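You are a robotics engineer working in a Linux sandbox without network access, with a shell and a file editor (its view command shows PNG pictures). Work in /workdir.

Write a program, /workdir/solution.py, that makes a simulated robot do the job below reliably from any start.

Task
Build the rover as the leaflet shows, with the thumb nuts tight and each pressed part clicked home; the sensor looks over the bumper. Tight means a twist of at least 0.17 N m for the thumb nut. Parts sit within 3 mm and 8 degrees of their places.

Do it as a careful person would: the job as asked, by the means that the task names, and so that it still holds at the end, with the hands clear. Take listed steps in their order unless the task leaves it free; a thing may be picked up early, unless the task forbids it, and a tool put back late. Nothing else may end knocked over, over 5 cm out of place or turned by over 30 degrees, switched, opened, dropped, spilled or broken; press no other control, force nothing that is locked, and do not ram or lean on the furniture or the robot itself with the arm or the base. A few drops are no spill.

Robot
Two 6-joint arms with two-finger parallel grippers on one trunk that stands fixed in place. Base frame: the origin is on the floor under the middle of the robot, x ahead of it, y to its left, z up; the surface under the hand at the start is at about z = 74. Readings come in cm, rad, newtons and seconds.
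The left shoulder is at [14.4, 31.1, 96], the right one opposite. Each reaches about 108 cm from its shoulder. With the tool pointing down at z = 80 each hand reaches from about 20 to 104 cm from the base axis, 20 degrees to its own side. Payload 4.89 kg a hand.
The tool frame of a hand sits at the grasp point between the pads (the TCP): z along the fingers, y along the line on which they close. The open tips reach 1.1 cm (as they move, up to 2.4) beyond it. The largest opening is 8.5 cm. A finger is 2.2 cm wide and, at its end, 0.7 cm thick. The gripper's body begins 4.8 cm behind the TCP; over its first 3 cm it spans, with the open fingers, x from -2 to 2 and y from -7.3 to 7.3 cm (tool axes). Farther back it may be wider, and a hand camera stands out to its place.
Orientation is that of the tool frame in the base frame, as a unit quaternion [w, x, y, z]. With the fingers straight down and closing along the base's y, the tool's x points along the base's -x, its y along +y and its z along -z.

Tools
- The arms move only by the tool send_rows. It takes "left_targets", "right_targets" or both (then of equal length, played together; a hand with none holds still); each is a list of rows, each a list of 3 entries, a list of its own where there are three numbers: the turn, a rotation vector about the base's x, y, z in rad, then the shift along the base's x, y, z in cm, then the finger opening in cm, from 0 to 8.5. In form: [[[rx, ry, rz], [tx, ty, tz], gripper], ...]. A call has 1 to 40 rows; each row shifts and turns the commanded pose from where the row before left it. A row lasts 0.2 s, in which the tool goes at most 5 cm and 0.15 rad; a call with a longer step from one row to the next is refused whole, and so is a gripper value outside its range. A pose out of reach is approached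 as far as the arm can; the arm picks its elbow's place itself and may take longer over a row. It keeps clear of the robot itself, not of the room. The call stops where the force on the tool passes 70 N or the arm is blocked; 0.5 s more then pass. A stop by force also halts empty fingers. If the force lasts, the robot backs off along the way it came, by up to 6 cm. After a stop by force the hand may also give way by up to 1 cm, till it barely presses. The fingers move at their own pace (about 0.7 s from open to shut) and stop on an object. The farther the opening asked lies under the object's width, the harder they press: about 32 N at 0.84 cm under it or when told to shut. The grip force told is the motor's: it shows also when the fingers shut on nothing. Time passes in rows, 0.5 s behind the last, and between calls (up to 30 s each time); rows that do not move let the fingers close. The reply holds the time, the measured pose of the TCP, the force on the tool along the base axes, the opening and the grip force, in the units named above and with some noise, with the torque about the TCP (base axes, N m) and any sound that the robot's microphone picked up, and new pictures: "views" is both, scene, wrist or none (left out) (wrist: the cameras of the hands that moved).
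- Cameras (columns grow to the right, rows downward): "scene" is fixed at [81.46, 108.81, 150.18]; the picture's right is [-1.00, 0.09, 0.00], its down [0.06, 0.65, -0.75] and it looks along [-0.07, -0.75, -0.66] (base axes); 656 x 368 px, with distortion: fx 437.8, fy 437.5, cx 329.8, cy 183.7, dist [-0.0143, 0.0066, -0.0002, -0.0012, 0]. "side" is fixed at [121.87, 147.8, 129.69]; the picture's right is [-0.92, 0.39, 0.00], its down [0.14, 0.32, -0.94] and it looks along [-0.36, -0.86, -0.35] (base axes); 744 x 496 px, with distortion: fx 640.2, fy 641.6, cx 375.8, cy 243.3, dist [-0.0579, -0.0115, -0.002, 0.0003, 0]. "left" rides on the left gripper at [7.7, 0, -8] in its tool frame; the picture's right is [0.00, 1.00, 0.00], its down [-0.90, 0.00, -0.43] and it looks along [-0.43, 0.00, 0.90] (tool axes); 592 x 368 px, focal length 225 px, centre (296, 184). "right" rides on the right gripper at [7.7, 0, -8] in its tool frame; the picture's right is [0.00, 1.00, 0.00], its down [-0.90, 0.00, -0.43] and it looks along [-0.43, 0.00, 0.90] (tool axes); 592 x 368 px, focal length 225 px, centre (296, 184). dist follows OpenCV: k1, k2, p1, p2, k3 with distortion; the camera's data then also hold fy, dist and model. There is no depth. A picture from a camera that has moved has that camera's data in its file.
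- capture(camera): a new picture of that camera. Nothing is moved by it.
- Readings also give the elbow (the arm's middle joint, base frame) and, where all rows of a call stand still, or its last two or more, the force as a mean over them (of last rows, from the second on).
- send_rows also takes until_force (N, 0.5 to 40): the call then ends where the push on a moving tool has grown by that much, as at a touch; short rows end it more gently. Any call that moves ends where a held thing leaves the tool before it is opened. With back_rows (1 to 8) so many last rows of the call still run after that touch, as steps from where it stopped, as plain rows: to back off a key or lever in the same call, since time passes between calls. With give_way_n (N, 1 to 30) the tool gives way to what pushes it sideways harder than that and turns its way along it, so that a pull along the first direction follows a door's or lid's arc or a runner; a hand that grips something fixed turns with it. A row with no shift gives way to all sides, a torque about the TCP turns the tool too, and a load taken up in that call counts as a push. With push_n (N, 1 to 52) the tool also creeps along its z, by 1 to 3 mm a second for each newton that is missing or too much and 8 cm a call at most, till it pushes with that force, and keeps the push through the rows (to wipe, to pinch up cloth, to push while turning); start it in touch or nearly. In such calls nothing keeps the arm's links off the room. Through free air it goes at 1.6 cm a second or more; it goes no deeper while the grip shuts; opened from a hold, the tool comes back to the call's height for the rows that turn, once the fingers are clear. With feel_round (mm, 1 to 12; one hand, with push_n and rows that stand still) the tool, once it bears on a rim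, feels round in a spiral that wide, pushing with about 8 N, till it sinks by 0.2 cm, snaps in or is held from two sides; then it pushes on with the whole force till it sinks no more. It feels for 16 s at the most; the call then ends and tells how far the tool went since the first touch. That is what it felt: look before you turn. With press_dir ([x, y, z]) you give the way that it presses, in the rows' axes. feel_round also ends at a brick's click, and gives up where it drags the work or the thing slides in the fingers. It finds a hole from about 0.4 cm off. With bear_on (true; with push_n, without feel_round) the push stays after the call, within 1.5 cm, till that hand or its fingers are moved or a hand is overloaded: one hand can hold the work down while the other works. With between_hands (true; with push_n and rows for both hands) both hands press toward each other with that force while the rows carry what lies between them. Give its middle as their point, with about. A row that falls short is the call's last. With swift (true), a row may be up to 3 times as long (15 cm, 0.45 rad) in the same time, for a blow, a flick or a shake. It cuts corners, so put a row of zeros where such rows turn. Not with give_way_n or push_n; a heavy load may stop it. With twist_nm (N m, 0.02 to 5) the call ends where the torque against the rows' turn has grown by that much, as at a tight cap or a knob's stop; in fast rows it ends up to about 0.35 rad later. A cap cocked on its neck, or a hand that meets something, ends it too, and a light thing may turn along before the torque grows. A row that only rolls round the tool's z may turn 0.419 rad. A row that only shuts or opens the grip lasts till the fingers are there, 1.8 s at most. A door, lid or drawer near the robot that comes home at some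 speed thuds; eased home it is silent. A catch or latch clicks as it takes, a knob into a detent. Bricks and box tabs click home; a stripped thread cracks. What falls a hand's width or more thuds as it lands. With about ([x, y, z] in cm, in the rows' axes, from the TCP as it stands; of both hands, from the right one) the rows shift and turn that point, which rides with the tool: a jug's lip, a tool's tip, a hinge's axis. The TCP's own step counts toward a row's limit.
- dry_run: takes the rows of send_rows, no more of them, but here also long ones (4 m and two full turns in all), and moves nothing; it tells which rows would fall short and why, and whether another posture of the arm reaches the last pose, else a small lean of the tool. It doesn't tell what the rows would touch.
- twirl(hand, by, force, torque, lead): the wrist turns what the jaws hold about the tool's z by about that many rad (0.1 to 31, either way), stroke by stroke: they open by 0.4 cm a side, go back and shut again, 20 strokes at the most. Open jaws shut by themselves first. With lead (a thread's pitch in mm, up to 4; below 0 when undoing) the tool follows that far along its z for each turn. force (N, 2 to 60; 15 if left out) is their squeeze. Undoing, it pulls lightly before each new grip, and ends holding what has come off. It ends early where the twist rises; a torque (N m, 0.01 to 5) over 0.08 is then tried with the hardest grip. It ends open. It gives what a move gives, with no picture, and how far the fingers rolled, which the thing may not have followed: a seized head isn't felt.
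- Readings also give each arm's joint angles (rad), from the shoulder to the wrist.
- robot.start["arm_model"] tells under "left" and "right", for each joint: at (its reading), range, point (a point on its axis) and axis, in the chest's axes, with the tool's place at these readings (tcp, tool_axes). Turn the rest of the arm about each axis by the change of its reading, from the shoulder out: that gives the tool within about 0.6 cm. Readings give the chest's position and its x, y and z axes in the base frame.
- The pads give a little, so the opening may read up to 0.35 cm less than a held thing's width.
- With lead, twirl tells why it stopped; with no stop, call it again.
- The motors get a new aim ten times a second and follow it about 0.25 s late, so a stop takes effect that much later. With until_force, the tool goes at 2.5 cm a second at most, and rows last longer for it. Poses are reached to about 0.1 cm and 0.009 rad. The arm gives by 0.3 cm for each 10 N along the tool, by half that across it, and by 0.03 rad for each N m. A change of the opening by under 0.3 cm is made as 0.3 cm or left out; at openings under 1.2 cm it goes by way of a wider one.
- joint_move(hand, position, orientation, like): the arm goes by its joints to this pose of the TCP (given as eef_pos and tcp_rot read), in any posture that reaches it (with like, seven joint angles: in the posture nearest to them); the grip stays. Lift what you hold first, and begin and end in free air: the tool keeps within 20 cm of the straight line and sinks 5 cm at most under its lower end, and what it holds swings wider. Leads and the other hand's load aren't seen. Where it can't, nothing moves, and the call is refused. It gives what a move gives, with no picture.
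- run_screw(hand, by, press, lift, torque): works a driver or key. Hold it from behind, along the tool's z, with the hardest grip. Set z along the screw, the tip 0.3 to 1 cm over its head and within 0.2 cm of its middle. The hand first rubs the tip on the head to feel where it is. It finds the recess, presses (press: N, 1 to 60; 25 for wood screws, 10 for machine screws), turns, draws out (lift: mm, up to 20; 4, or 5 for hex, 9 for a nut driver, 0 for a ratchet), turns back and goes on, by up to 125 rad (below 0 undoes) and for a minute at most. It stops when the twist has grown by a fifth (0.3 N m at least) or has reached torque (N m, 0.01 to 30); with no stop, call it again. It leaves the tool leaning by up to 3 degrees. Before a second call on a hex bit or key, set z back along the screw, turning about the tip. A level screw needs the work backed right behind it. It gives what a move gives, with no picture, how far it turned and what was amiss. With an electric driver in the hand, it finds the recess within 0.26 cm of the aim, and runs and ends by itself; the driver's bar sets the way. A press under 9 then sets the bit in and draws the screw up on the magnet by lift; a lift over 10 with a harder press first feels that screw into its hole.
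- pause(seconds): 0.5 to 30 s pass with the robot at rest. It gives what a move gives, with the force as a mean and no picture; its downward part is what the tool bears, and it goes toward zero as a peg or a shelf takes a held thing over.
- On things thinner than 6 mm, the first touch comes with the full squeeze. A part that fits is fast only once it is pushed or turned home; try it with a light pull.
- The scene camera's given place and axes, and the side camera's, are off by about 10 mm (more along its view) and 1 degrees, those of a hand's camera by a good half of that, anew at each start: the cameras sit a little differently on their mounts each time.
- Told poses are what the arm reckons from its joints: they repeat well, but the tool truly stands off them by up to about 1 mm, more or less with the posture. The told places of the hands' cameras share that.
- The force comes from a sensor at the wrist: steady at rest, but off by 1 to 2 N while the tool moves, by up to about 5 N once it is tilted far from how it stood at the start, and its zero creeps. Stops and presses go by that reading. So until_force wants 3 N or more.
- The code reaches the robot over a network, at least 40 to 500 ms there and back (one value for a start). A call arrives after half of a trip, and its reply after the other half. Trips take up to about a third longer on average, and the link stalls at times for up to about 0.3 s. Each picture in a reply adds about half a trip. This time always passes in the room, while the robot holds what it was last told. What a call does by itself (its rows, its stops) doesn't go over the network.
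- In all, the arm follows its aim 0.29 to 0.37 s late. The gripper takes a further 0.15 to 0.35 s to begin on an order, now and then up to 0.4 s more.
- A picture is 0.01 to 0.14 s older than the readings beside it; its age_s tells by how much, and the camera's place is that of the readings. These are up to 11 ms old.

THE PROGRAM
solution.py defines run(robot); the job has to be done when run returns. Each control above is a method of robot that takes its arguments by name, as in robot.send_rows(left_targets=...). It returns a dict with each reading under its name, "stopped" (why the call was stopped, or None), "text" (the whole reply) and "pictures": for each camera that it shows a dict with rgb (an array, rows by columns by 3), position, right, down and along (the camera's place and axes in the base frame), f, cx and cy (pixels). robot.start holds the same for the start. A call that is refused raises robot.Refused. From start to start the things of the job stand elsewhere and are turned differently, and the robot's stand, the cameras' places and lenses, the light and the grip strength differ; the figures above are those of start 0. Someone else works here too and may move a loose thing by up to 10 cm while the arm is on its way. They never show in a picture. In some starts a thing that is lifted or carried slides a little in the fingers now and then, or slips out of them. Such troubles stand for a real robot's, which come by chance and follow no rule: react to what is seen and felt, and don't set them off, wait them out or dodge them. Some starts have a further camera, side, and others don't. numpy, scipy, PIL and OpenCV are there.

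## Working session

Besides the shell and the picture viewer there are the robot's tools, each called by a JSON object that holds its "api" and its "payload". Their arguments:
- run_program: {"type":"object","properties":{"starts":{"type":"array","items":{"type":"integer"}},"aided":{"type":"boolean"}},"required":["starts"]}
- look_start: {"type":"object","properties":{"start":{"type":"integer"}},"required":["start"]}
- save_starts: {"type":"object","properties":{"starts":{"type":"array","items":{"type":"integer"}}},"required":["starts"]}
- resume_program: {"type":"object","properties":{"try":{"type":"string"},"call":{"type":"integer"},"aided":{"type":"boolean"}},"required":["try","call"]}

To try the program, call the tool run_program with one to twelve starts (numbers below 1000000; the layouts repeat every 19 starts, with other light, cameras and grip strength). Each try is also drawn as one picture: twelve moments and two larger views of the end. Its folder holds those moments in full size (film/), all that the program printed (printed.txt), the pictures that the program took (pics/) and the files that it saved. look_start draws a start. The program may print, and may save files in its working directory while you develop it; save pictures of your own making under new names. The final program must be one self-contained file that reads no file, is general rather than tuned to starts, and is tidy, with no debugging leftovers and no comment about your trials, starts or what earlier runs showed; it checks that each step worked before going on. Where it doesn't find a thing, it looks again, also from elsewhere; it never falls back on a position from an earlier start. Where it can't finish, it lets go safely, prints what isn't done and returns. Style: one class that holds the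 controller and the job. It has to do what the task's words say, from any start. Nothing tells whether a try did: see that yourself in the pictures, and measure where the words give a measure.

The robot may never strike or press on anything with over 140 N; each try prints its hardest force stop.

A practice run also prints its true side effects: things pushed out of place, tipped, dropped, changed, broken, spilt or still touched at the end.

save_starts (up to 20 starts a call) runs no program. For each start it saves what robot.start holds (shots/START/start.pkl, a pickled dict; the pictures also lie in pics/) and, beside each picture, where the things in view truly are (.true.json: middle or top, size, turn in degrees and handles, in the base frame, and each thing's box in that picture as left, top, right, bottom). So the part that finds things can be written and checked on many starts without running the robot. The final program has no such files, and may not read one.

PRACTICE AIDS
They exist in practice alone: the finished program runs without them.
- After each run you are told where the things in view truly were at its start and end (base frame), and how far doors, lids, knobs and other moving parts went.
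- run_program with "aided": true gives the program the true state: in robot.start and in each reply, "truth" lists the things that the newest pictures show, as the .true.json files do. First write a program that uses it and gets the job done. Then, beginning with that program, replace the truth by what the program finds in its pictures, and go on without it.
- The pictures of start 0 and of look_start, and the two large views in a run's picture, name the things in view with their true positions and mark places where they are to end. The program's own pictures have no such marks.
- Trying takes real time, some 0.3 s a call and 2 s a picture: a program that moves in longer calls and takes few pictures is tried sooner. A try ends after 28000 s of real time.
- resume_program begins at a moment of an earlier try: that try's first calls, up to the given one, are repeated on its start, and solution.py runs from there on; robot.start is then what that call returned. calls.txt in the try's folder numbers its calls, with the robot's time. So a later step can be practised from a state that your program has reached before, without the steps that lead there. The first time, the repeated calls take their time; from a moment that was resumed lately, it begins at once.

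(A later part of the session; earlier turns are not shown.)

```bash
cd /workdir && wc -l src/*.py dev/*.py && cat src/a_geo.py src/b_parts.py
```

```text
   182 src/a_geo.py
   166 src/b_parts.py
   484 src/c_vision.py
   260 src/d_arm.py
   668 src/f_job.py
    28 dev/ba0.py
    68 dev/base.py
     8 dev/build.py
    20 dev/c1.py
    36 dev/c2.py
    32 dev/c3.py
    10 dev/c4.py
    25 dev/c5.py
    13 dev/c6.py
     9 dev/c7.py
     7 dev/c8.py
   140 dev/core.py
     9 dev/d1.py
    17 dev/d2.py
    25 dev/d3.py
    56 dev/dims.py
    42 dev/drop.py
    47 dev/ds.py
    22 dev/e1.py
    29 dev/e2.py
    34 dev/e3.py
    10 dev/e4.py
    24 dev/g1.py
    22 dev/g2.py
    23 dev/g3.py
    14 dev/geo.py
    84 dev/hooks.py
    16 dev/kin0.py
    33 dev/lib.py
    46 dev/mc.py
    26 dev/ml.py
    19 dev/ml2.py
    79 dev/models_dev.py
    16 dev/mont.py
    28 dev/ortho.py
    18 dev/sh.py
    25 dev/sv.py
   140 dev/track.py
  3060 total
"""Builds the practice rover with the left hand, step by step as its leaflet shows.

Lengths are in cm and angles in rad. Poses are 4 x 4 transforms in the robot's base frame.
Each part is a union of coloured convex solids. That model is matched to the pictures of the
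hand camera, first by its colours and then by its edges, and it also serves to plan grips.
"""
from functools import lru_cache
from itertools import product
from types import SimpleNamespace as Record

import cv2
import numpy as np
from numpy.linalg import inv as inverse
from scipy.spatial.transform import Rotation

X, Y, Z = np.eye(3)
TURN = 2 * np.pi
TABLE_HEIGHT = 74.0


# ------------------------------------------------------------------------------------ frames

def unit(vector):
    return np.asarray(vector, float) / np.linalg.norm(vector)


def frame(shift=(0, 0, 0), turn=(0, 0, 0)):
    """Transform from a shift and a rotation vector."""
    pose = np.eye(4)
    pose[:3, :3] = Rotation.from_rotvec(np.asarray(turn, float)).as_matrix()
    pose[:3, 3] = shift
    return pose


def upright(x, y, z, yaw=0.0):
    return frame((x, y, z), yaw * Z)


def apply(pose, points):
    return np.asarray(points, float) @ pose[:3, :3].T + pose[:3, 3]


def shifted(pose, shift):
    result = pose.copy()
    result[:3, 3] += shift
    return result


def turn_of(pose):
    return Rotation.from_matrix(pose[:3, :3]).as_rotvec()


def turn_between(a, b):
    """The shortest rotation vector that takes direction a to direction b."""
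    axis = np.cross(a, b)
    sine = np.linalg.norm(axis)
    return axis * np.arctan2(sine, np.dot(a, b)) / max(sine, 1e-9)


def distance(a, b):
    return float(np.linalg.norm(a[:3, 3] - b[:3, 3]))


def heading(vector):
    return float(np.arctan2(vector[1], vector[0]))


def along(angle):
    return np.array([np.cos(angle), np.sin(angle), 0.0])


def wrap(angle, period=TURN):
    return (angle + period / 2) % period - period / 2


# ------------------------------------------------------------------------------------ shapes

def outline(width, depth, radius):
    """Corners of a rectangle with rounded corners."""
    points = []
    for k, (sx, sy) in enumerate(((1, 1), (-1, 1), (-1, -1), (1, -1))):
        for a in (k + np.linspace(0, 1, 5 if radius else 1)) * TURN / 4:
            points.append((sx * (width / 2 - radius) + radius * np.cos(a),
                           sy * (depth / 2 - radius) + radius * np.sin(a)))
    return np.array(points)


def span(limits):
    return (-limits, limits) if np.isscalar(limits) else limits


def block(colour, x, y, z, radius=0.0, bevel=0.0):
    """Box within the limits (one number means plus and minus), with round corners and a bevel."""
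    x, y, z = span(x), span(y), span(z)
    rings = []
    for height, inset in [(z[0], 0), (z[1] - bevel, 0)] + [(z[1], bevel)] * (bevel > 0):
        ring = outline(np.ptp(x) - 2 * inset, np.ptp(y) - 2 * inset, radius and radius - inset)
        rings.append(np.c_[ring + [np.mean(x), np.mean(y)], np.full(len(ring), height)])
    return colour, np.array(rings)


def turned(colour, profile, at=(0, 0, 0), axis=2, sides=20):
    """Solid of revolution from (height, radius) pairs along one of the axes."""
    a = np.arange(sides) * TURN / sides
    rings = np.array([np.c_[r * np.cos(a), r * np.sin(a), np.full(sides, h)] for h, r in profile])
    return colour, np.roll(rings, axis + 1, axis=2) + at


def peg(colour, x, y, z, radius, bevel=0.1):
    profile = [(z[0], radius), (z[1] - bevel, radius), (z[1], radius - bevel)]
    return turned(colour, profile, (x, y, 0), sides=12)


def spot(colour, x, y, z, radius):
    return turned(colour, [(z - 0.004, radius), (z + 0.004, radius)], (x, y, 0), sides=16)


def moved(pose, solid):
    return solid[0], apply(pose, solid[1])


def make_shape(*solids):
    """Planes (for rays and distances) and edges (for fitting) of a union of convex solids."""
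    planes, ends, faces, owner, first = [], [], [], [], [0]
    for index, (_, rings) in enumerate(solids):
        m, n, _ = rings.shape
        after = np.roll(rings, -1, axis=1)
        caps = [np.cross(rings[i] - rings[i, 0], after[i] - rings[i, 0]).sum(0) for i in (0, -1)]
        normal = np.vstack([np.cross(after[1:] - rings[:-1], rings[1:] - after[:-1]).reshape(-1, 3), caps])
        point = np.vstack([rings[:-1].reshape(-1, 3), rings[0, 0], rings[-1, 0]])
        normal /= np.linalg.norm(normal, axis=1, keepdims=True)
        normal *= np.sign((normal * (point - rings.mean((0, 1)))).sum(1))[:, None]
        side = first[-1] + np.arange((m - 1) * n).reshape(m - 1, n)
        stack = np.vstack([np.full(n, side.max() + 1), side, np.full(n, side.max() + 2)])
        planes.append(np.c_[normal, (normal * point).sum(1)])
        ends += [np.stack([rings, after], 2).reshape(-1, 2, 3),
                 np.stack([rings[:-1], rings[1:]], 2).reshape(-1, 2, 3)]
        faces += [np.c_[stack[:-1].ravel(), stack[1:].ravel()],
                  np.c_[side.ravel(), np.roll(side, 1, axis=1).ravel()]]
        owner += [index] * ((2 * m - 1) * n)
        first.append(first[-1] + len(normal))
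    planes, ends, faces = np.vstack(planes), np.vstack(ends), np.vstack(faces)
    middles = np.array([rings.mean((0, 1)) for _, rings in solids])
    radii = [np.linalg.norm(rings - middle, axis=2).max() for (_, rings), middle in zip(solids, middles)]
    low, high = ends.min((0, 1)), ends.max((0, 1))
    return Record(rings=[rings for _, rings in solids], planes=planes, first=first, ends=ends, faces=faces,
                  owner=np.array(owner), sharp=np.prod(planes[faces, :3], axis=1).sum(1) < 0.5,
                  colours=np.array([colour for colour, _ in solids]), middles=middles, radii=np.array(radii),
                  corners=np.array(list(product(*zip(low, high)))), middle=(low + high) / 2,
                  radius=np.linalg.norm(high - low) / 2)


def cast(shape, origin, rays):
    """Distance, solid and plane of the first hit of each unit ray (inf, -1, -1 for a miss)."""
    depth = np.full(len(rays), np.inf)
    solid, plane = np.full((2, len(rays)), -1)
    toward = shape.middles - origin
    near = (toward ** 2).sum(1) - (rays @ toward.T) ** 2 < shape.radii ** 2
    room = shape.planes[:, 3] - shape.planes[:, :3] @ origin
    for k in np.flatnonzero(near.any(0)):
        which, own = np.flatnonzero(near[:, k]), slice(*shape.first[k:k + 2])
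        slope = rays[which] @ shape.planes[own, :3].T + 1e-12
        run = room[own] / slope
        entries = np.where(slope < 0, run, -np.inf)
        entry = entries.max(1)
        hit = (entry > 0) & (entry < np.where(slope > 0, run, np.inf).min(1)) & (entry < depth[which])
        which = which[hit]
        depth[which], solid[which], plane[which] = entry[hit], k, own.start + entries[hit].argmax(1)
    return depth, solid, plane


def room_around(thing, points, enough):
    """How far the nearest of the points keeps from the thing, up to the room that is enough."""
    shape = thing.shape
    points = apply(inverse(thing.pose), points)
    points = points[((points > shape.corners[0] - enough) & (points < shape.corners[-1] + enough)).all(1)]
    if not len(points):
        return enough
    outside = points @ shape.planes[:, :3].T - shape.planes[:, 3]
    return min(enough, np.maximum.reduceat(outside, shape.first[:-1], axis=1).min())


# ------------------------------------------------------------------------------------ the parts

BLUE, BLACK, GREY, YELLOW, ORANGE, RED, GREEN, PURPLE, TEAL, WOOD, BRASS = range(11)
SIDES = (-1, 1)
STUDS = ((-4.6, -4.6), (4.6, -4.6), (0.0, 8.2))
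DECK_Y, DECK_RISER = 1.7, 1.6
RACK_SLOTS = ((-2.75, 0, 3.62), (2.75, 0, 3.62))


def chassis_solids():
    """The origin lies on the table under the axle; the front is toward -y."""
    yield block(GREY, 5.95, (-8.68, 9.37), (1.22, 1.5))
    yield block(BLACK, 5.7, 1.25, (1.5, 1.65))
    yield block(BLACK, 0.52, 1.63, (1.5, 2.85))
    for x, y in STUDS:
        yield peg(GREY, x, y, (1.5, 6.93), 0.23)
    for s in SIDES:
        yield peg(GREY, 3.0 * s, -7.5, (1.5, 2.68), 0.29)
        yield block(BLACK, (5.7 * s, 5.95 * s), 1.25, (1.5, 2.1))
        yield block(BLACK, 1.08, (1.27 * s, 1.63 * s), (1.5, 2.36))
        yield block(BLACK, (3.63 * s, 3.88 * s), (2.63, 6.79), (1.5, 2.28))
        for y in (2.63, 6.54):
            yield block(BLACK, (1.44 * s, 3.63 * s), (y, y + 0.25), (1.5, 2.28))
        for t in SIDES:
            yield block(BLACK, (3.43 * s, 5.65 * s), (1.27 * t, 1.64 * t), (1.5, 2.66))
            for x in (3.27, 5.49):
                yield block(BLACK, (x * s, (x + 0.26) * s), (1.64 * t, 2.13 * t), (1.5, 2.18))


def rack_solids():
    yield block(WOOD, 5.5, 4.0, (0, 0.6))
    for (x, _, _), s in product(RACK_SLOTS, SIDES):
        yield block(WOOD, (x + s, x + 1.35 * s), 1.65, (0.6, 1.7))
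        yield block(WOOD, (x - 1, x + 1), (1.85 * s, 2.2 * s), (0.6, 1.25))


def wheel_solids():
    """The axle runs along x, with the cap toward +x."""
    return [turned(colour, [(x0, r), (x1, r)], axis=0, sides=28) for colour, x0, x1, r in (
        (BLACK, -0.85, 0.85, 2.8), (GREY, -0.86, 0.86, 2.2), (ORANGE, 0.86, 0.88, 0.9), (BLACK, -0.87, -0.86, 0.26))]


SHAPES = {
    'chassis': make_shape(*chassis_solids()),
    'motor': make_shape(
        block(YELLOW, (-0.63, 1.52), 1.2, (0, 2.4)),
        *[turned(colour, [(x0, r), (x1, r)], 1.2 * Z, axis=0) for colour, x0, x1, r in (
            (BLACK, -3.4, -3.08, 1.18), (GREY, -3.08, -0.63, 1.2),
            (BRASS, 1.52, 2.17, 0.5), (GREY, 2.17, 3.35, 0.2))]),
    'clip': make_shape(
        block(ORANGE, 0.9, 2.09, (2.73, 3.1)),
        *[block(ORANGE, 0.9, (1.74 * s, 2.09 * s), (0, 2.73)) for s in SIDES]),
    'wheel': make_shape(*wheel_solids()),
    'rack': make_shape(*rack_solids()),
    'full rack': make_shape(
        *rack_solids(), *[moved(frame(slot), solid) for slot in RACK_SLOTS for solid in wheel_solids()[:2]]),
    'riser': make_shape(
        block(WOOD, 4.0, 6.0, (0, 0.5)), *[block(WOOD, 4.0, (3.6 * s, 4.8 * s), (0.5, DECK_RISER)) for s in SIDES]),
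    'bumper': make_shape(block(RED, 5.58, 1.1, (0, 2.2), 0.5), *[spot(BLACK, 3.0 * s, 0, 0, 0.35) for s in SIDES]),
    'battery': make_shape(
        block(GREEN, 3.45, 1.67, (0, 2.2), 0.4, 0.2),
        block(GREY, 2.15, 1.17, (2.2, 2.204)),
        *[block(GREEN, (x - 0.33, x + 0.33), 0.67, (2.204, 2.208)) for x in (-1.05, 0, 1.05)]),
    'spacer': make_shape(turned(GREY, [(0, 0.8), (3.6, 0.8)]), *[spot(BLACK, 0, 0, z, 0.29) for z in (0, 3.6)]),
    'deck': make_shape(
        block(PURPLE, 5.8, 7.8, (0, 0.4), 0.8),
        block(BLACK, 2.0, (-0.3, 0.9), (0.4, 1.47), bevel=0.1),
        block(BLACK, 1.1, (-6.8, -6.2), (0.4, 1.25), bevel=0.1),
        peg(GREY, -4.2, 5.7, (0.4, 1.3), 0.6), peg(BRASS, 4.2, 5.7, (0.4, 1.33), 0.28),
        *[spot(BLACK, x, y - DECK_Y, 0.4, 0.32) for x, y in STUDS]),
    'nut': make_shape(
        turned(BRASS, [(0.3, 1.22), (1.2, 1.22)]), turned(BRASS, [(0, 0.7), (0.3, 0.7)]),
        *[spot(BLACK, 0, 0, z, 0.25) for z in (0, 1.2)]),
    'sensor': make_shape(
        block(TEAL, 2.1, 0.8, (0, 2.8), 0.3),
        *[turned(colour, [(y0, r), (y1, r)], (1.15 * s, 0, 1.82), axis=1, sides=16) for s in SIDES
          for colour, y0, y1, r in ((GREY, -1.3, -0.8, 0.75), (BLACK, -1.305, -1.3, 0.59))]),
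    'controller': make_shape(
        block(GREY, 2.8, 2.38, (0, 2.08), 0.27), block(BLACK, 2.18, (-0.19, 1.97), (2.08, 2.084)),
        *[spot(colour, x, -1.31, 2.08, 0.37) for colour, x in ((GREEN, -1.4), (BLACK, 0), (RED, 1.4))]),
    'antenna': make_shape(
        turned(BRASS, [(0, 1.05), (1.04, 1.05)]),
        turned(BLACK, [(1.04, 0.72), (3.26, 0.72), (3.78, 0.43)], sides=16),
        turned(BLACK, [(3.78, 0.43), (7.47, 0.33), (7.6, 0.2)], sides=16)),
    'beacon': make_shape(
        turned(BLACK, [(0, 1.14), (1.0, 1.14)]),
        turned(ORANGE, [(1.0, 1.09), (2.33, 1.09), (3.07, 0.88), (3.3, 0.3)])),
    'leaflet': make_shape(moved(frame(0.55 * Z, -0.51 * X), block(GREY, 21.0, (0, 1.0), (0, 29.7)))),
}
# The turns about their upright and about their x axis after which things look the same again.
YAW_PERIODS = {'chassis': TURN, 'deck': TURN, 'full rack': np.pi, 'bumper': np.pi, 'battery': np.pi, 'clip': np.pi,
               'controller': TURN, 'sensor': TURN, 'motor': TURN, 'wheel': TURN,
               'beacon': 0, 'antenna': 0, 'nut': 0, 'spacer': 0}
ROLL_PERIODS = {'wheel': 1e-6, 'motor': TURN / 4, 'spacer': np.pi}


def make_thing(kind, pose):
    return Record(kind=kind, shape=SHAPES[kind], pose=pose, lost=False,
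                  trusted=kind in ('leaflet', 'riser', 'full rack'))


def placed(thing, pose):
    """A trial copy of the thing at another pose."""
    return Record(kind=thing.kind, shape=thing.shape, pose=pose)


def centre_of(thing):
    return apply(thing.pose, thing.shape.middle)


def above_table(thing):
    return (thing.shape.ends[:, 0] @ thing.pose[2, :3]).min() + thing.pose[2, 3] - TABLE_HEIGHT


def grounded(thing):
    return shifted(thing.pose, -above_table(thing) * Z)


def levelled(thing):
    """The thing's pose, tilted upright about its centre."""
    return frame(centre_of(thing), turn_between(thing.pose[:3, 2], Z)) @ frame(-centre_of(thing)) @ thing.pose


def righted(kind, pose, up):
    """Of the poses in which a part looks the same, the one whose top points most nearly up."""
    x, y, z = up @ pose[:3, :3]
    period, middle = ROLL_PERIODS.get(kind, TURN), SHAPES[kind].middle
    roll = np.arctan2(-y, z) - wrap(np.arctan2(-y, z), period)
    spin = np.arctan2(y, x) if YAW_PERIODS[kind] == 0 and abs(z) < 0.9 else 0.0
    return pose @ frame(middle, spin * Z) @ frame(turn=roll * X) @ frame(-middle)


def among(thing, things):
    return any(thing is other for other in things)


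def joined(things):
    """The things as one body, in the frame of the first."""
    home = inverse(things[0].pose)
    solids = [moved(home @ thing.pose, solid)
              for thing in things for solid in zip(thing.shape.colours, thing.shape.rings)]
    return Record(kind=things[0].kind, shape=make_shape(*solids), pose=things[0].pose)


def finger_tip(gap):
    """How far the finger tips reach beyond the TCP at this opening."""
    return np.sqrt(5.61 ** 2 - (gap / 2 - 0.6) ** 2) - 3.16


def finger_solids(gap):
    half, tip = gap / 2, finger_tip(gap)
    root = tip - 3.75
    for s in SIDES:
        yield block(BLACK, 1.1, (half * s, (half + 0.7) * s), (root, tip))
        yield block(BLACK, 0.75, ((half + 0.7) * s, (half + 1.25) * s), (root, tip - 0.8))
        yield BLACK, np.array([block(BLACK, x, (inner * s, outer * s), (z, z))[1][0] for x, inner, outer, z in (
            (1.75, half, half + 1.7, root), (1.75, half * 0.9, half + 3.2, root - 1.4))])
        yield BLACK, np.array([block(BLACK, x, (inner * s, outer * s), (z, z))[1][0] for x, inner, outer, z in (
            (1.9, half * 0.9, half + 3.2, root - 1.4), (1.9, 0.5, 6 + 0.16 * gap, -8.5))])


@lru_cache(maxsize=None)
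def finger_shape(gap):
    return make_shape(*finger_solids(gap), block(BLACK, 2.0, 4.0, (-9.5, -4.8)))
```

```bash
cd /workdir && cat src/c_vision.py
```

```text
# ------------------------------------------------------------------------------------ pictures

LENS = frame((7.7, 0, -8))
LENS[:3, :3] = np.array([[0, 1, 0], [-0.9018, 0, -0.4322], [-0.4322, 0, 0.9018]]).T
TABLE_RGB = np.array([115, 152, 195])
# Ranges of hue (degrees), saturation and brightness for the colours; overexposed pixels have a brightness of their own.
ANY_HUE, GLARE = (0, 360), (1.15, 9)
COLOUR_RANGES = (
    (BLUE, (198, 228), (0.27, 0.8), (0.27, 9)), (BLUE, (150, 228), (0.08, 0.8), GLARE),
    (BLACK, ANY_HUE, (-1, 9), (-1, 0.35)),
    (GREY, ANY_HUE, (-1, 0.23), (0.33, 1.15)), (GREY, ANY_HUE, (-1, 0.1), GLARE), (GREY, (0, 80), (-1, 0.28), GLARE),
    (YELLOW, (40, 70), (0.4, 9), (0.3, 9)), (YELLOW, (42, 75), (0.15, 9), GLARE),
    (ORANGE, (6, 38), (0.38, 9), (0.25, 9)), (ORANGE, (12, 46), (0.2, 9), GLARE),
    (WOOD, (25, 52), (0.18, 0.78), (0.22, 9)), (WOOD, (28, 85), (0.07, 0.45), GLARE),
    (BRASS, (35, 110), (0.2, 9), (0.18, 9)), (BRASS, ANY_HUE, (-1, 0.25), (0.93, 9)),
    (RED, (342, 368), (0.28, 9), (0.18, 9)), (GREEN, (120, 169), (0.27, 9), (0.17, 9)),
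    (TEAL, (169, 198), (0.45, 9), (0.17, 9)), (PURPLE, (243, 285), (0.24, 9), (0.22, 9)))


def tints_of(rgb, glare):
    """For each pixel and colour, how well they agree, from 0 to 255."""
    def band(offset, limits, softness):
        return np.uint8(255 * np.clip(0.5 + (np.ptp(limits) / 2 - abs(offset)) / softness, 0, 1))

    level = np.arange(256) / 255
    hue, saturation, value = cv2.split(cv2.cvtColor(np.uint8(np.minimum(rgb / 1.3, 255)), cv2.COLOR_RGB2HSV_FULL))
    value = np.where(glare, np.uint8(255), np.minimum(value, 200))
    tints = np.zeros((BRASS + 1,) + hue.shape, np.uint8)
    for colour, hues, saturations, values in COLOUR_RANGES:
        tints[colour] = np.maximum(tints[colour], np.minimum.reduce([
            cv2.LUT(hue, band(wrap(360 * level - np.mean(hues), 360) * (hues != ANY_HUE), hues, 8)),
            cv2.LUT(saturation, band(level - np.mean(saturations), saturations, 0.12)),
            cv2.LUT(value, band(1.3 * level - np.mean(values), values, 0.14))]))
    tints[BLUE] = np.maximum(tints[BLUE], glare * tints[GREY] // 2)
    return tints


def balanced(rgb, glare):
    """The picture scaled so that the table top has its usual colour, and so that glaring white stays white."""
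    hue, saturation, value = cv2.split(cv2.cvtColor(rgb, cv2.COLOR_RGB2HSV))
    table = (hue > 92) & (hue < 118) & (saturation > 50) & (value > 70)
    gain = np.ones(3)
    if (table & ~glare).sum() > 500:
        gain = TABLE_RGB / np.median(rgb[table & ~glare], axis=0)
        gain *= TABLE_RGB[0] / np.median(gain[0] * rgb[table, 0])
    return np.float32(np.where(rgb.min(2, keepdims=True) > 248, 255 * gain.max(), rgb * gain))


def make_view(picture, mount, gap):
    """A hand camera's picture; mount corrects its told frame."""
    told = frame(picture['position'])
    axes = np.array([picture['right'], picture['down'], picture['along']], float).T
    told[:3, :3] = Rotation.from_matrix(axes).as_matrix()
    glare = picture['rgb'].max(2) > 248
    rgb = balanced(np.ascontiguousarray(picture['rgb']), glare)
    tool = told @ inverse(LENS)
    return Record(told=told, tool=tool, pose=told @ mount, focal=float(picture['f']), size=np.array(rgb.shape[1::-1]),
                  centre=np.array([picture['cx'], picture['cy']]) - 0.5, rgb=rgb, tints=tints_of(rgb, glare),
                  opponent=rgb @ np.array([[.3, .5, -.17], [.59, -.42, -.33], [.11, -.08, .5]], np.float32),
                  fingers=Record(kind='fingers', shape=finger_shape(round(gap, 1)), pose=tool))


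def project(view, points):
    seen = apply(inverse(view.pose), points)
    return seen[..., :2] / np.maximum(seen[..., 2:], 0.1) * view.focal + view.centre


def rays_of(view, pixels):
    rays = np.c_[(pixels - view.centre) / view.focal, np.ones(len(pixels))]
    return (rays / np.linalg.norm(rays, axis=1, keepdims=True)) @ view.pose[:3, :3].T


def at_height(view, pixels, z):
    rays, eye = rays_of(view, pixels), view.pose[:3, 3]
    return eye + rays * (z - eye[2]) / np.minimum(rays[:, 2:], -1e-3)


def within(view, pixels, margin):
    return ((pixels > margin) & (pixels < view.size - 1 - margin)).all(-1)


def trace(view, pixels, things):
    """What the rays of the pixels meet first: its distance, index, solid, colour and normal."""
    rays, eye, n = rays_of(view, pixels), view.pose[:3, 3], len(pixels)
    met = Record(depth=np.full(n, np.inf), index=np.full(n, -1), solid=np.full(n, -1),
                 colour=np.full(n, BLUE), normal=np.zeros((n, 3)))
    for k, thing in enumerate(things):
        shape, axes = thing.shape, thing.pose[:3, :3]
        toward = apply(thing.pose, shape.middle) - eye
        near = np.flatnonzero(toward @ toward - (rays @ toward) ** 2 < shape.radius ** 2)
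        if len(near):
            depth, solid, plane = cast(shape, (eye - thing.pose[:3, 3]) @ axes, rays[near] @ axes)
            hit = depth < met.depth[near]
            near, solid = near[hit], solid[hit]
            met.depth[near], met.index[near], met.solid[near] = depth[hit], k, solid
            met.colour[near], met.normal[near] = shape.colours[solid], shape.planes[plane[hit], :3] @ axes.T
    return met


def tint(view, colours, pixels):
    """How well (0 to 1) the pixels agree with the colours."""
    u, v = np.moveaxis(np.clip(np.rint(pixels), 0, view.size - 1).astype(int), -1, 0)
    return view.tints[colours, v, u] / 255


# ------------------------------------------------------------------------------------ fitting by edges

def expected_edges(view, thing, others):
    """Points on the edges of the thing that the view should show, with their normals."""
    shape = thing.shape
    eye = apply(inverse(thing.pose), view.pose[:3, 3])
    facing = (shape.planes[:, :3] @ eye > shape.planes[:, 3])[shape.faces]
    rim = facing[:, 0] != facing[:, 1]
    edge = np.flatnonzero(rim | (facing.all(1) & shape.sharp))
    ends = project(view, apply(thing.pose, shape.ends[edge]))
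    length = np.linalg.norm(ends[:, 1] - ends[:, 0], axis=1) + 1e-6
    run = np.cumsum(np.minimum(length, 700))
    marks = np.arange(0, run[-1], 2.5)
    k = np.searchsorted(run, marks)
    edge, share = edge[k], (run[k] - marks) / np.minimum(length[k], 700)
    points = apply(thing.pose, shape.ends[edge, 1] + share[:, None] * (shape.ends[edge, 0] - shape.ends[edge, 1]))
    pixels = project(view, points)
    normal = (ends[k, 1] - ends[k, 0])[:, ::-1] * [1, -1] / length[k, None]
    middle = project(view, apply(thing.pose, shape.middles[shape.owner[edge]]))
    normal *= np.where(((pixels - middle) * normal).sum(1) < 0, -1, 1)[:, None]
    things = [thing, view.fingers] + [other for other in others if other is not thing]
    inner, outer = (trace(view, pixels + 0.6 * s * normal, things) for s in SIDES)
    inner_own, outer_own = ((met.index == 0) & (met.solid == shape.owner[edge]) for met in (inner, outer))
    behind = outer.depth > np.linalg.norm(points - view.pose[:3, 3], axis=1) - 0.15
    alike = inner.colour == outer.colour
    keep = (within(view, pixels, 4) & inner_own & np.where(rim[edge], behind, outer_own)
            & ~(alike & ((inner.normal * outer.normal).sum(1) > 0.6)))
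    return Record(view=view, points=points[keep], pixels=pixels[keep], normal=normal[keep],
                  inner=inner.colour[keep], outer=outer.colour[keep], trust=np.where(alike[keep], 0.35, 1.0))


def search_edges(edges, reach):
    """Rate each half pixel along the normals as the place of the edge."""
    steps = np.arange(-reach - 2, reach + 2.1, 0.5)
    normal = edges.normal[:, None]
    line = edges.pixels[:, None] + steps[:, None] * normal
    profile = sum(cv2.remap(edges.view.opponent, (line + k * normal[..., ::-1] * [1, -1]).astype(np.float32), None,
                            cv2.INTER_LINEAR, borderMode=cv2.BORDER_REPLICATE) for k in (-1, 0, 1)) / 6
    step = np.linalg.norm(profile[:, 3:-1] + profile[:, 4:] - profile[:, 1:-3] - profile[:, :-4], axis=2)
    before, here, after = step[:, :-2], step[:, 1:-1], step[:, 2:]
    peak = (here > before) & (here >= after)
    strongest = cv2.dilate(here, np.ones((1, 11), np.uint8))
    line = line[:, 3:-3]
    colours = ((0.25 + 0.75 * tint(edges.view, edges.inner[:, None], line - 2 * normal))
               * (0.5 + 0.5 * tint(edges.view, edges.outer[:, None], line + 2 * normal)))
    edges.place = steps[3:-3] + peak * 0.25 * (after - before) / np.maximum(2 * here - before - after, 1e-3)
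    edges.score = peak * colours * here ** 2 / (here ** 2 + 12 ** 2) * (here / (strongest + 1e-3)) ** 0.7


def edge_gradient(edges, origin):
    """Shift of the points along their normals for a step of the frame origin and of the camera."""
    view = edges.view
    seen = apply(inverse(view.pose), edges.points)
    slant = (edges.normal * seen[:, :2]).sum(1) / seen[:, 2]
    by_camera = np.c_[edges.normal, -slant] * view.focal / seen[:, 2:]
    by_thing = by_camera @ view.pose[:3, :3].T @ origin[:3, :3]
    return np.c_[by_thing, np.cross(apply(inverse(origin), edges.points), by_thing),
                 -by_camera, -np.cross(seen, by_camera)]


def gather_edges(thing, views, others, origin, blur):
    """The edge candidates of a thing in all views, or None where it doesn't show."""
    found = [expected_edges(view, thing, others) for view in views if in_sight(view, thing)]
    found = [edges for edges in found if len(edges.points)]
    if not found:
        return None
    for edges in found:
        search_edges(edges, max(2, round(2.5 * blur)))
        edges.gradient = edge_gradient(edges, origin)
    return Record(**{name: np.concatenate([getattr(edges, name) for edges in found])
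                     for name in ('place', 'score', 'trust', 'gradient')})


def fit(things, views, others, freedom, blurs=(3, 1.5, 0.8), axes=None, calibrate=False):
    """Move the things till their edges lie on those in the views, and note each one's support.

    freedom tells how far they may be off along and about the axes (the base's if left out),
    blurs how far in pixels in each round. With calibrate the camera's mount is fitted too.
    """
    origins = [frame(apply(thing.pose, thing.shape.middle)) if axes is None else axes for thing in things]
    stiffness = (np.r_[np.tile(freedom, len(things)), calibrate * np.repeat([0.7, 0.02], 3)] + 1e-6) ** -2
    total = np.zeros(len(stiffness))
    for blur in blurs:
        gathered = [gather_edges(thing, views, others, origin, blur) for thing, origin in zip(things, origins)]
        step = np.zeros(len(stiffness))
        for _ in range(5):
            matrix, pull = np.diag(stiffness), -stiffness * (total + step)
            for k, (thing, edges) in enumerate(zip(things, gathered)):
                thing.support = thing.evidence = 0.0
                if edges is not None:
                    own = np.r_[6 * k:6 * k + 6, -6:0]
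                    gaps = edges.place - (edges.gradient @ step[own])[:, None]
                    weights = edges.score * np.exp(-0.5 * (gaps / blur) ** 2)
                    best = np.arange(len(gaps)), weights.argmax(1)
                    weighted = edges.gradient.T * (weights[best] * edges.trust)
                    matrix[np.ix_(own, own)] += weighted @ edges.gradient
                    pull[own] += weighted @ gaps[best]
                    thing.support = np.average(weights[best], weights=edges.trust)
                    thing.evidence = (weights[best] - SEEN) @ edges.trust
            step += np.linalg.solve(matrix, pull)
        total += step
        steps = [frame(*twist) for twist in step.reshape(-1, 2, 3)]
        for k, thing in enumerate(things):
            thing.pose = origins[k] @ steps[k] @ inverse(origins[k]) @ thing.pose
            origins[k] = origins[k] @ steps[k]
        for view in views if calibrate else ():
            view.pose = view.pose @ steps[-1]


# ------------------------------------------------------------------------------------ finding by colours

# For each kind: its most telling colour, and that colour's height and area.
SIGNS = {
    'chassis': (BLACK, 2.0, 45), 'deck': (PURPLE, 2.0, 170), 'full rack': (WOOD, 0.6, 60), 'bumper': (RED, 1.5, 30),
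    'battery': (GREEN, 1.5, 18), 'controller': (GREY, 1.5, 22), 'sensor': (TEAL, 1.8, 10), 'motor': (YELLOW, 1.5, 7),
    'beacon': (ORANGE, 2.3, 5), 'clip': (ORANGE, 2.5, 10), 'antenna': (BLACK, 3.5, 4), 'nut': (BRASS, 0.9, 5),
    'spacer': (GREY, 2.0, 5), 'wheel': (BLACK, 2.8, 16)}
ON_TABLE = np.array([1, 1, 0, 0, 0, 0.3])
ANYHOW = np.array([1, 1, 1, 0.3, 0.3, 0.3])
# The likeness by which a thing is found beyond doubt, and the least one if nothing better turns up.
LIKELY, POSSIBLE = 0.52, 0.3
# The least support by which a thing is still seen.
SEEN = 0.2


def pixel_box(view, thing, margin=0):
    pixels = project(view, apply(thing.pose, thing.shape.corners))
    return (np.clip(pixels.min(0) - margin, 0, view.size - 1).astype(int),
            np.clip(pixels.max(0) + margin, 0, view.size - 1).astype(int))


def in_sight(view, thing):
    low, high = pixel_box(view, thing)
    return (high > low).all() and apply(inverse(view.pose) @ thing.pose, thing.shape.middle)[2] > 2


def covered(view, things):
    """Mask of the pixels that these things take up, with a small margin."""
    mask = np.zeros(view.size[::-1], np.uint8)
    for thing in things:
        for rings in thing.shape.rings:
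            points = apply(thing.pose, rings.reshape(-1, 3))
            ahead = apply(inverse(view.pose), points)[:, 2] > 0.5
            if ahead.sum() > 2:
                cv2.fillConvexPoly(mask, cv2.convexHull(np.int32(project(view, points[ahead]))), 1)
    return cv2.dilate(mask, np.ones((5, 5), np.uint8)) > 0


def template(view, thing):
    """Points on the thing as the view should show it, with colour and weight, and points around it."""
    corners = project(view, apply(thing.pose, thing.shape.corners))
    step = max(1.0, np.sqrt(np.prod(np.ptp(corners, axis=0))) / 26)
    low, high = corners.min(0) - 3 * step, corners.max(0) + 3 * step
    grid = np.stack(np.meshgrid(*[np.arange(a, b, max(step, (b - a) / 80)) for a, b in zip(low, high)]), -1)
    pixels = grid.reshape(-1, 2)
    met = trace(view, pixels, [thing])
    inside = met.index == 0
    mask = np.uint8(inside.reshape(grid.shape[:2]))
    around = (cv2.dilate(mask, np.ones((5, 5), np.uint8)) > cv2.dilate(mask, cv2.getStructuringElement(
        cv2.MORPH_CROSS, (3, 3)))).ravel()
    depth = np.where(inside, met.depth, np.median(met.depth[inside]) if inside.any() else 1)
    points = view.pose[:3, 3] + rays_of(view, pixels) * depth[:, None]
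    colours = met.colour[inside]
    weights = np.bincount(colours)[colours] ** -0.5
    return Record(points=points[inside], colours=colours, weights=weights / max(weights.sum(), 1e-6),
                  around=points[around])


def showing(view, hidden, pixels):
    u, v = np.moveaxis(np.clip(pixels, 0, view.size - 1).astype(int), -1, 0)
    return within(view, pixels, 0) & ~hidden[v, u]


def likeness(view, hidden, pattern, shifts):
    """How much each shift of a template looks like it (at best 1), and the share of it that shows."""
    inside, around = (project(view, points + shifts[:, None]) for points in (pattern.points, pattern.around))
    weights, free = showing(view, hidden, inside) * pattern.weights, showing(view, hidden, around)
    agreement = (tint(view, pattern.colours, inside) * weights).sum(1) + 0.45 * (1 - weights.sum(1))
    clutter = np.where(free, 1 - tint(view, BLUE, around), 0.3).sum(1) / max(len(pattern.around), 1)
    return agreement - 0.6 * clutter, weights.sum(1)


def on_table(view, hidden, place, radius):
    """Whether enough table top shows around the place."""
    ring = [[*place[:2], TABLE_HEIGHT] + radius * along(a) for a in np.arange(16) * TURN / 16]
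    pixels = project(view, ring)
    shown = showing(view, hidden, pixels)
    return tint(view, BLUE, pixels[shown]).sum() > 0.4 * max(shown.sum(), 4)


def square(reach, steps):
    return np.array(list(product(*[np.linspace(-reach, reach, steps)] * 2, [0])))


def colour_patches(view, hidden, colour, height, area):
    """Where, at a height, lie the patches of a colour that could cover about this area (cm2)."""
    mask = np.uint8((cv2.blur(view.tints[colour], (3, 3)) > 140) & ~hidden)
    _, _, stats, middles = cv2.connectedComponentsWithStats(mask)
    places = at_height(view, middles[1:], TABLE_HEIGHT + height)
    away = np.linalg.norm(places - view.pose[:3, 3], axis=1)
    share = stats[1:, cv2.CC_STAT_AREA] * (away / view.focal) ** 2 / area
    return places[(away < 65) & (share > 0.15) & (share < 12)]


def best_match(view, hidden, guesses, reach, steps=7):
    """The guess that, shifted within reach, looks most like the view."""
    shifts = square(reach, steps)
    for thing in guesses:
        scores, _ = likeness(view, hidden, template(view, thing), shifts)
        thing.pose, thing.likeness = shifted(thing.pose, shifts[scores.argmax()]), scores.max()
    return max(guesses, key=lambda thing: thing.likeness)


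def spun(thing, angles):
    """Copies of the thing, turned by these angles about the upright line through its centre."""
    return [placed(thing, upright(*centre_of(thing), a) @ frame(-centre_of(thing)) @ thing.pose) for a in angles]


def rate(thing, views, masks, reach=0.25):
    """The thing's likeness over all views, the nearer ones counting more."""
    shifts = square(reach, 3)
    total = weights = 0.0
    for view, hidden in zip(views, masks):
        if in_sight(view, thing):
            scores, shown = likeness(view, hidden, template(view, thing), shifts)
            weight = (shown[4] * 30 / distance(view.pose, thing.pose)) ** 2
            total, weights = total + weight * scores.max(), weights + weight
    return total / (weights + 0.03)


def match_near(view, hidden, kind, place, known):
    """The best fits of a thing that stands near the place: one for each way round."""
    shape, period = SHAPES[kind], YAW_PERIODS[kind]
    foot = TABLE_HEIGHT + {'deck': DECK_RISER, 'wheel': shape.corners[-1, 2]}.get(kind, 0)
    guess = make_thing(kind, frame([*(place - shape.middle)[:2], foot]))
    rough = best_match(view, hidden, spun(guess, np.arange(0, max(period, 0.1), TURN / 20)), 0.55 * shape.radius)
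    for half_turn in np.arange(0, max(period, 0.1), np.pi) if rough.likeness > 0.25 else ():
        angles = half_turn + (np.linspace(-0.16, 0.16, 5) if period else np.zeros(1))
        thing = make_thing(kind, best_match(view, hidden, spun(rough, angles), 0.15 * shape.radius).pose)
        fit([thing], [view], known, ON_TABLE)
        yield thing


def find(kind, views, known):
    """Upright things of a kind that the views show beside the known ones, the likeliest first."""
    radius, found = SHAPES[kind].radius, []
    masks = [covered(view, known + [view.fingers]) for view in views]
    for view, hidden in zip(views, masks):
        for place in colour_patches(view, hidden, *SIGNS[kind]):
            settled = any(np.linalg.norm(place - centre_of(f)) < 0.7 * radius and f.likeness > 0.65 for f in found)
            if settled or not on_table(view, hidden, place, radius + 1):
                continue
            for thing in match_near(view, hidden, kind, place, known):
                fit([thing], views, known, ON_TABLE)
                thing.likeness = 0.6 * rate(thing, views, masks) + 0.5 * thing.support
                found.append(thing)
    kept = []
    for thing in sorted(found, key=lambda f: -f.likeness):
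        if all(np.linalg.norm(centre_of(other) - centre_of(thing)) > max(0.8 * radius, 1.5) for other in kept):
            kept.append(thing)
    return kept


def find_leaflet(views, known, near):
    """The leaflet, facing the robot: paper above a straight foot with table before and beside it."""
    widths, heights = np.linspace(-19.5, 19.5, 9), (2, 5, 8)
    face = [(x, 0.55 * z, z) for x, z in product(widths, heights)]
    table = [(x, -1.5, 0) for x in widths] + [(22.5 * s, 0.55 * z, z) for s, z in product(SIDES, heights)]
    colours = np.repeat([GREY, BLUE], [len(face), len(table)])
    weights = np.repeat([1, 2], [len(face), len(table)])
    masks = [covered(view, known + [view.fingers]) for view in views]
    pose = upright(*near[:2], TABLE_HEIGHT, heading(near) - TURN / 4)
    for shifts, angles in ((square(40, 41), np.linspace(-1.5, 1.5, 25)), (square(3, 9), np.linspace(-0.15, 0.15, 9))):
        scores = np.zeros((len(angles), len(shifts)))
        for (k, angle), (view, hidden) in product(enumerate(angles), zip(views, masks)):
            pixels = project(view, apply(pose @ frame(turn=angle * Z), face + table) + shifts[:, None])
            scores[k] += ((tint(view, colours, pixels) - 0.6) * showing(view, hidden, pixels)) @ weights
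        k, n = np.unravel_index(scores.argmax(), scores.shape)
        pose = shifted(pose @ frame(turn=angles[k] * Z), shifts[n])
    leaflet = make_thing('leaflet', pose)
    fit([leaflet], views, known, 2 * ON_TABLE, (8, 4, 2))
    return leaflet


# ------------------------------------------------------------------------------------ finding strays

def rendered(view, things, step):
    """What the fingers (index 0) and the things put into each block of step x step pixels."""
    grid = np.stack(np.meshgrid(*[np.arange(0, size, step) + (step - 1) / 2 for size in view.size]), -1)
    met = trace(view, grid.reshape(-1, 2), [view.fingers] + things)
    return Record(pixels=grid, **{name: getattr(met, name).reshape(grid.shape[:2])
                                  for name in ('depth', 'index', 'colour')})


def vanished(view, things):
    """The parts in whose places the view shows bare table instead of their telling colour."""
    met = rendered(view, things, 3)
    bare = tint(view, BLUE, met.pixels)
    for k, thing in enumerate(things):
        if thing.kind in SIGNS and within(view, project(view, centre_of(thing)), 10):
            own = np.uint8((met.index == k + 1) & (met.colour == SIGNS[thing.kind][0]))
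            core = cv2.erode(own, np.ones((3, 3), np.uint8)) > 0
            if core.sum() > 6 and bare[core].mean() > 0.55:
                yield thing


def against(view, known):
    """The view with the known things counted as table top, and with their distance at each pixel."""
    met = rendered(view, known, 2)
    depth, colours, fingers = (cv2.resize(np.float32(layer), view.size, interpolation=cv2.INTER_NEAREST)
                               for layer in (np.minimum(met.depth, 999), met.colour, met.index == 0))
    depth[cv2.dilate(fingers, np.ones((9, 9), np.uint8)) > 0] = 0
    tints = view.tints.copy()
    for colour in range(len(tints)):
        expected = cv2.dilate(np.uint8(colours == colour), np.ones((7, 7), np.uint8))
        tints[BLUE] = np.maximum(tints[BLUE], view.tints[colour] * expected)
    tints[:, depth == 0] = 0
    return Record(**{**vars(view), 'tints': tints, 'depth': depth})


def stray_places(kind, views, near):
    """The likeliest points at which the views agree on a patch of this kind's colour that nothing explains."""
    colour, _, area = SIGNS[kind]
    points = (square(18, 61)[:, None] + np.outer(np.arange(0.7, 9, 0.5), Z)).reshape(-1, 3) + [*near[:2], TABLE_HEIGHT]
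    votes = []
    for view in views:
        size = 0.35 * np.sqrt(area) * view.focal / np.linalg.norm(view.pose[:3, 3] - near)
        stray = cv2.GaussianBlur(np.float32(np.minimum(view.tints[colour], 255 - view.tints[BLUE])), (0, 0), size)
        pixels = project(view, points)
        u, v = np.clip(np.rint(pixels), 0, view.size - 1).astype(int).T
        votes.append(stray[v, u] * within(view, pixels, 0))
    votes = np.sort(votes, axis=0)
    score = (votes.sum(0) - 0.6 * votes[-1]) * (votes[-2] > 20)
    for _ in range(3):
        if score.any():
            place = points[score.argmax()]
            score[np.linalg.norm((points - place) * [1, 1, 0.4], axis=1) < SHAPES[kind].radius + 1] = 0
            yield place


def lying_at(kind, place):
    """The part in all sorts of attitudes, with its telling colour at the place."""
    shape = SHAPES[kind]
    heart = np.average(shape.middles, axis=0, weights=(shape.colours == SIGNS[kind][0]) * shape.radii ** 2)
    spins = np.arange(4 if YAW_PERIODS[kind] else 1) * TURN / 4
    tilts = [(0, 0), (np.pi, 0), *product(np.radians([45, 90, 135]), spins)]
    return [make_thing(kind, frame(place, yaw * Z) @ frame(turn=tilt * X) @ frame(turn=spin * Z) @ frame(-heart))
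            for yaw, (tilt, spin) in product(np.arange(20) * TURN / 20, tilts)]


def settle(thing, views, known):
    """Fit a thing that may lie anyhow, and make it upright or grounded where it nearly is."""
    fit([thing], views, known, ANYHOW, (6, 3, 1.5, 0.8))
    thing.pose = righted(thing.kind, thing.pose, Z)
    if np.linalg.norm(thing.pose[:3, 2] - Z) * thing.shape.radius < 0.5:
        thing.pose = levelled(thing)
    if above_table(thing) < 0.3:
        thing.pose = grounded(thing)
    fit([thing], views, known, ON_TABLE, (1.5, 0.8))


def find_stray(kind, views, known, near):
    """The likeliest pose near a point of a part that may have toppled or lie on something; or None."""
    def masks_at(point):
        return [view.depth < np.linalg.norm(view.pose[:3, 3] - point) - 0.3 * SHAPES[kind].radius for view in plain]

    plain = [against(view, known) for view in views]
    found = find(kind, views, known)[:2]
    for place in stray_places(kind, plain, near):
        masks = masks_at(place)
        found += sorted(lying_at(kind, place), key=lambda guess: -rate(guess, plain, masks, 0.4))[:10]
    for thing in found:
        settle(thing, views, known)
        looks = rate(thing, plain, masks_at(centre_of(thing)))
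        thing.likeness = 0.6 * looks + 0.5 * thing.support + 0.02 * (thing.pose[2, 2] > 0.99)
    found = [thing for thing in found if thing.likeness > POSSIBLE]
    return max(found, key=lambda thing: thing.likeness, default=None)
```

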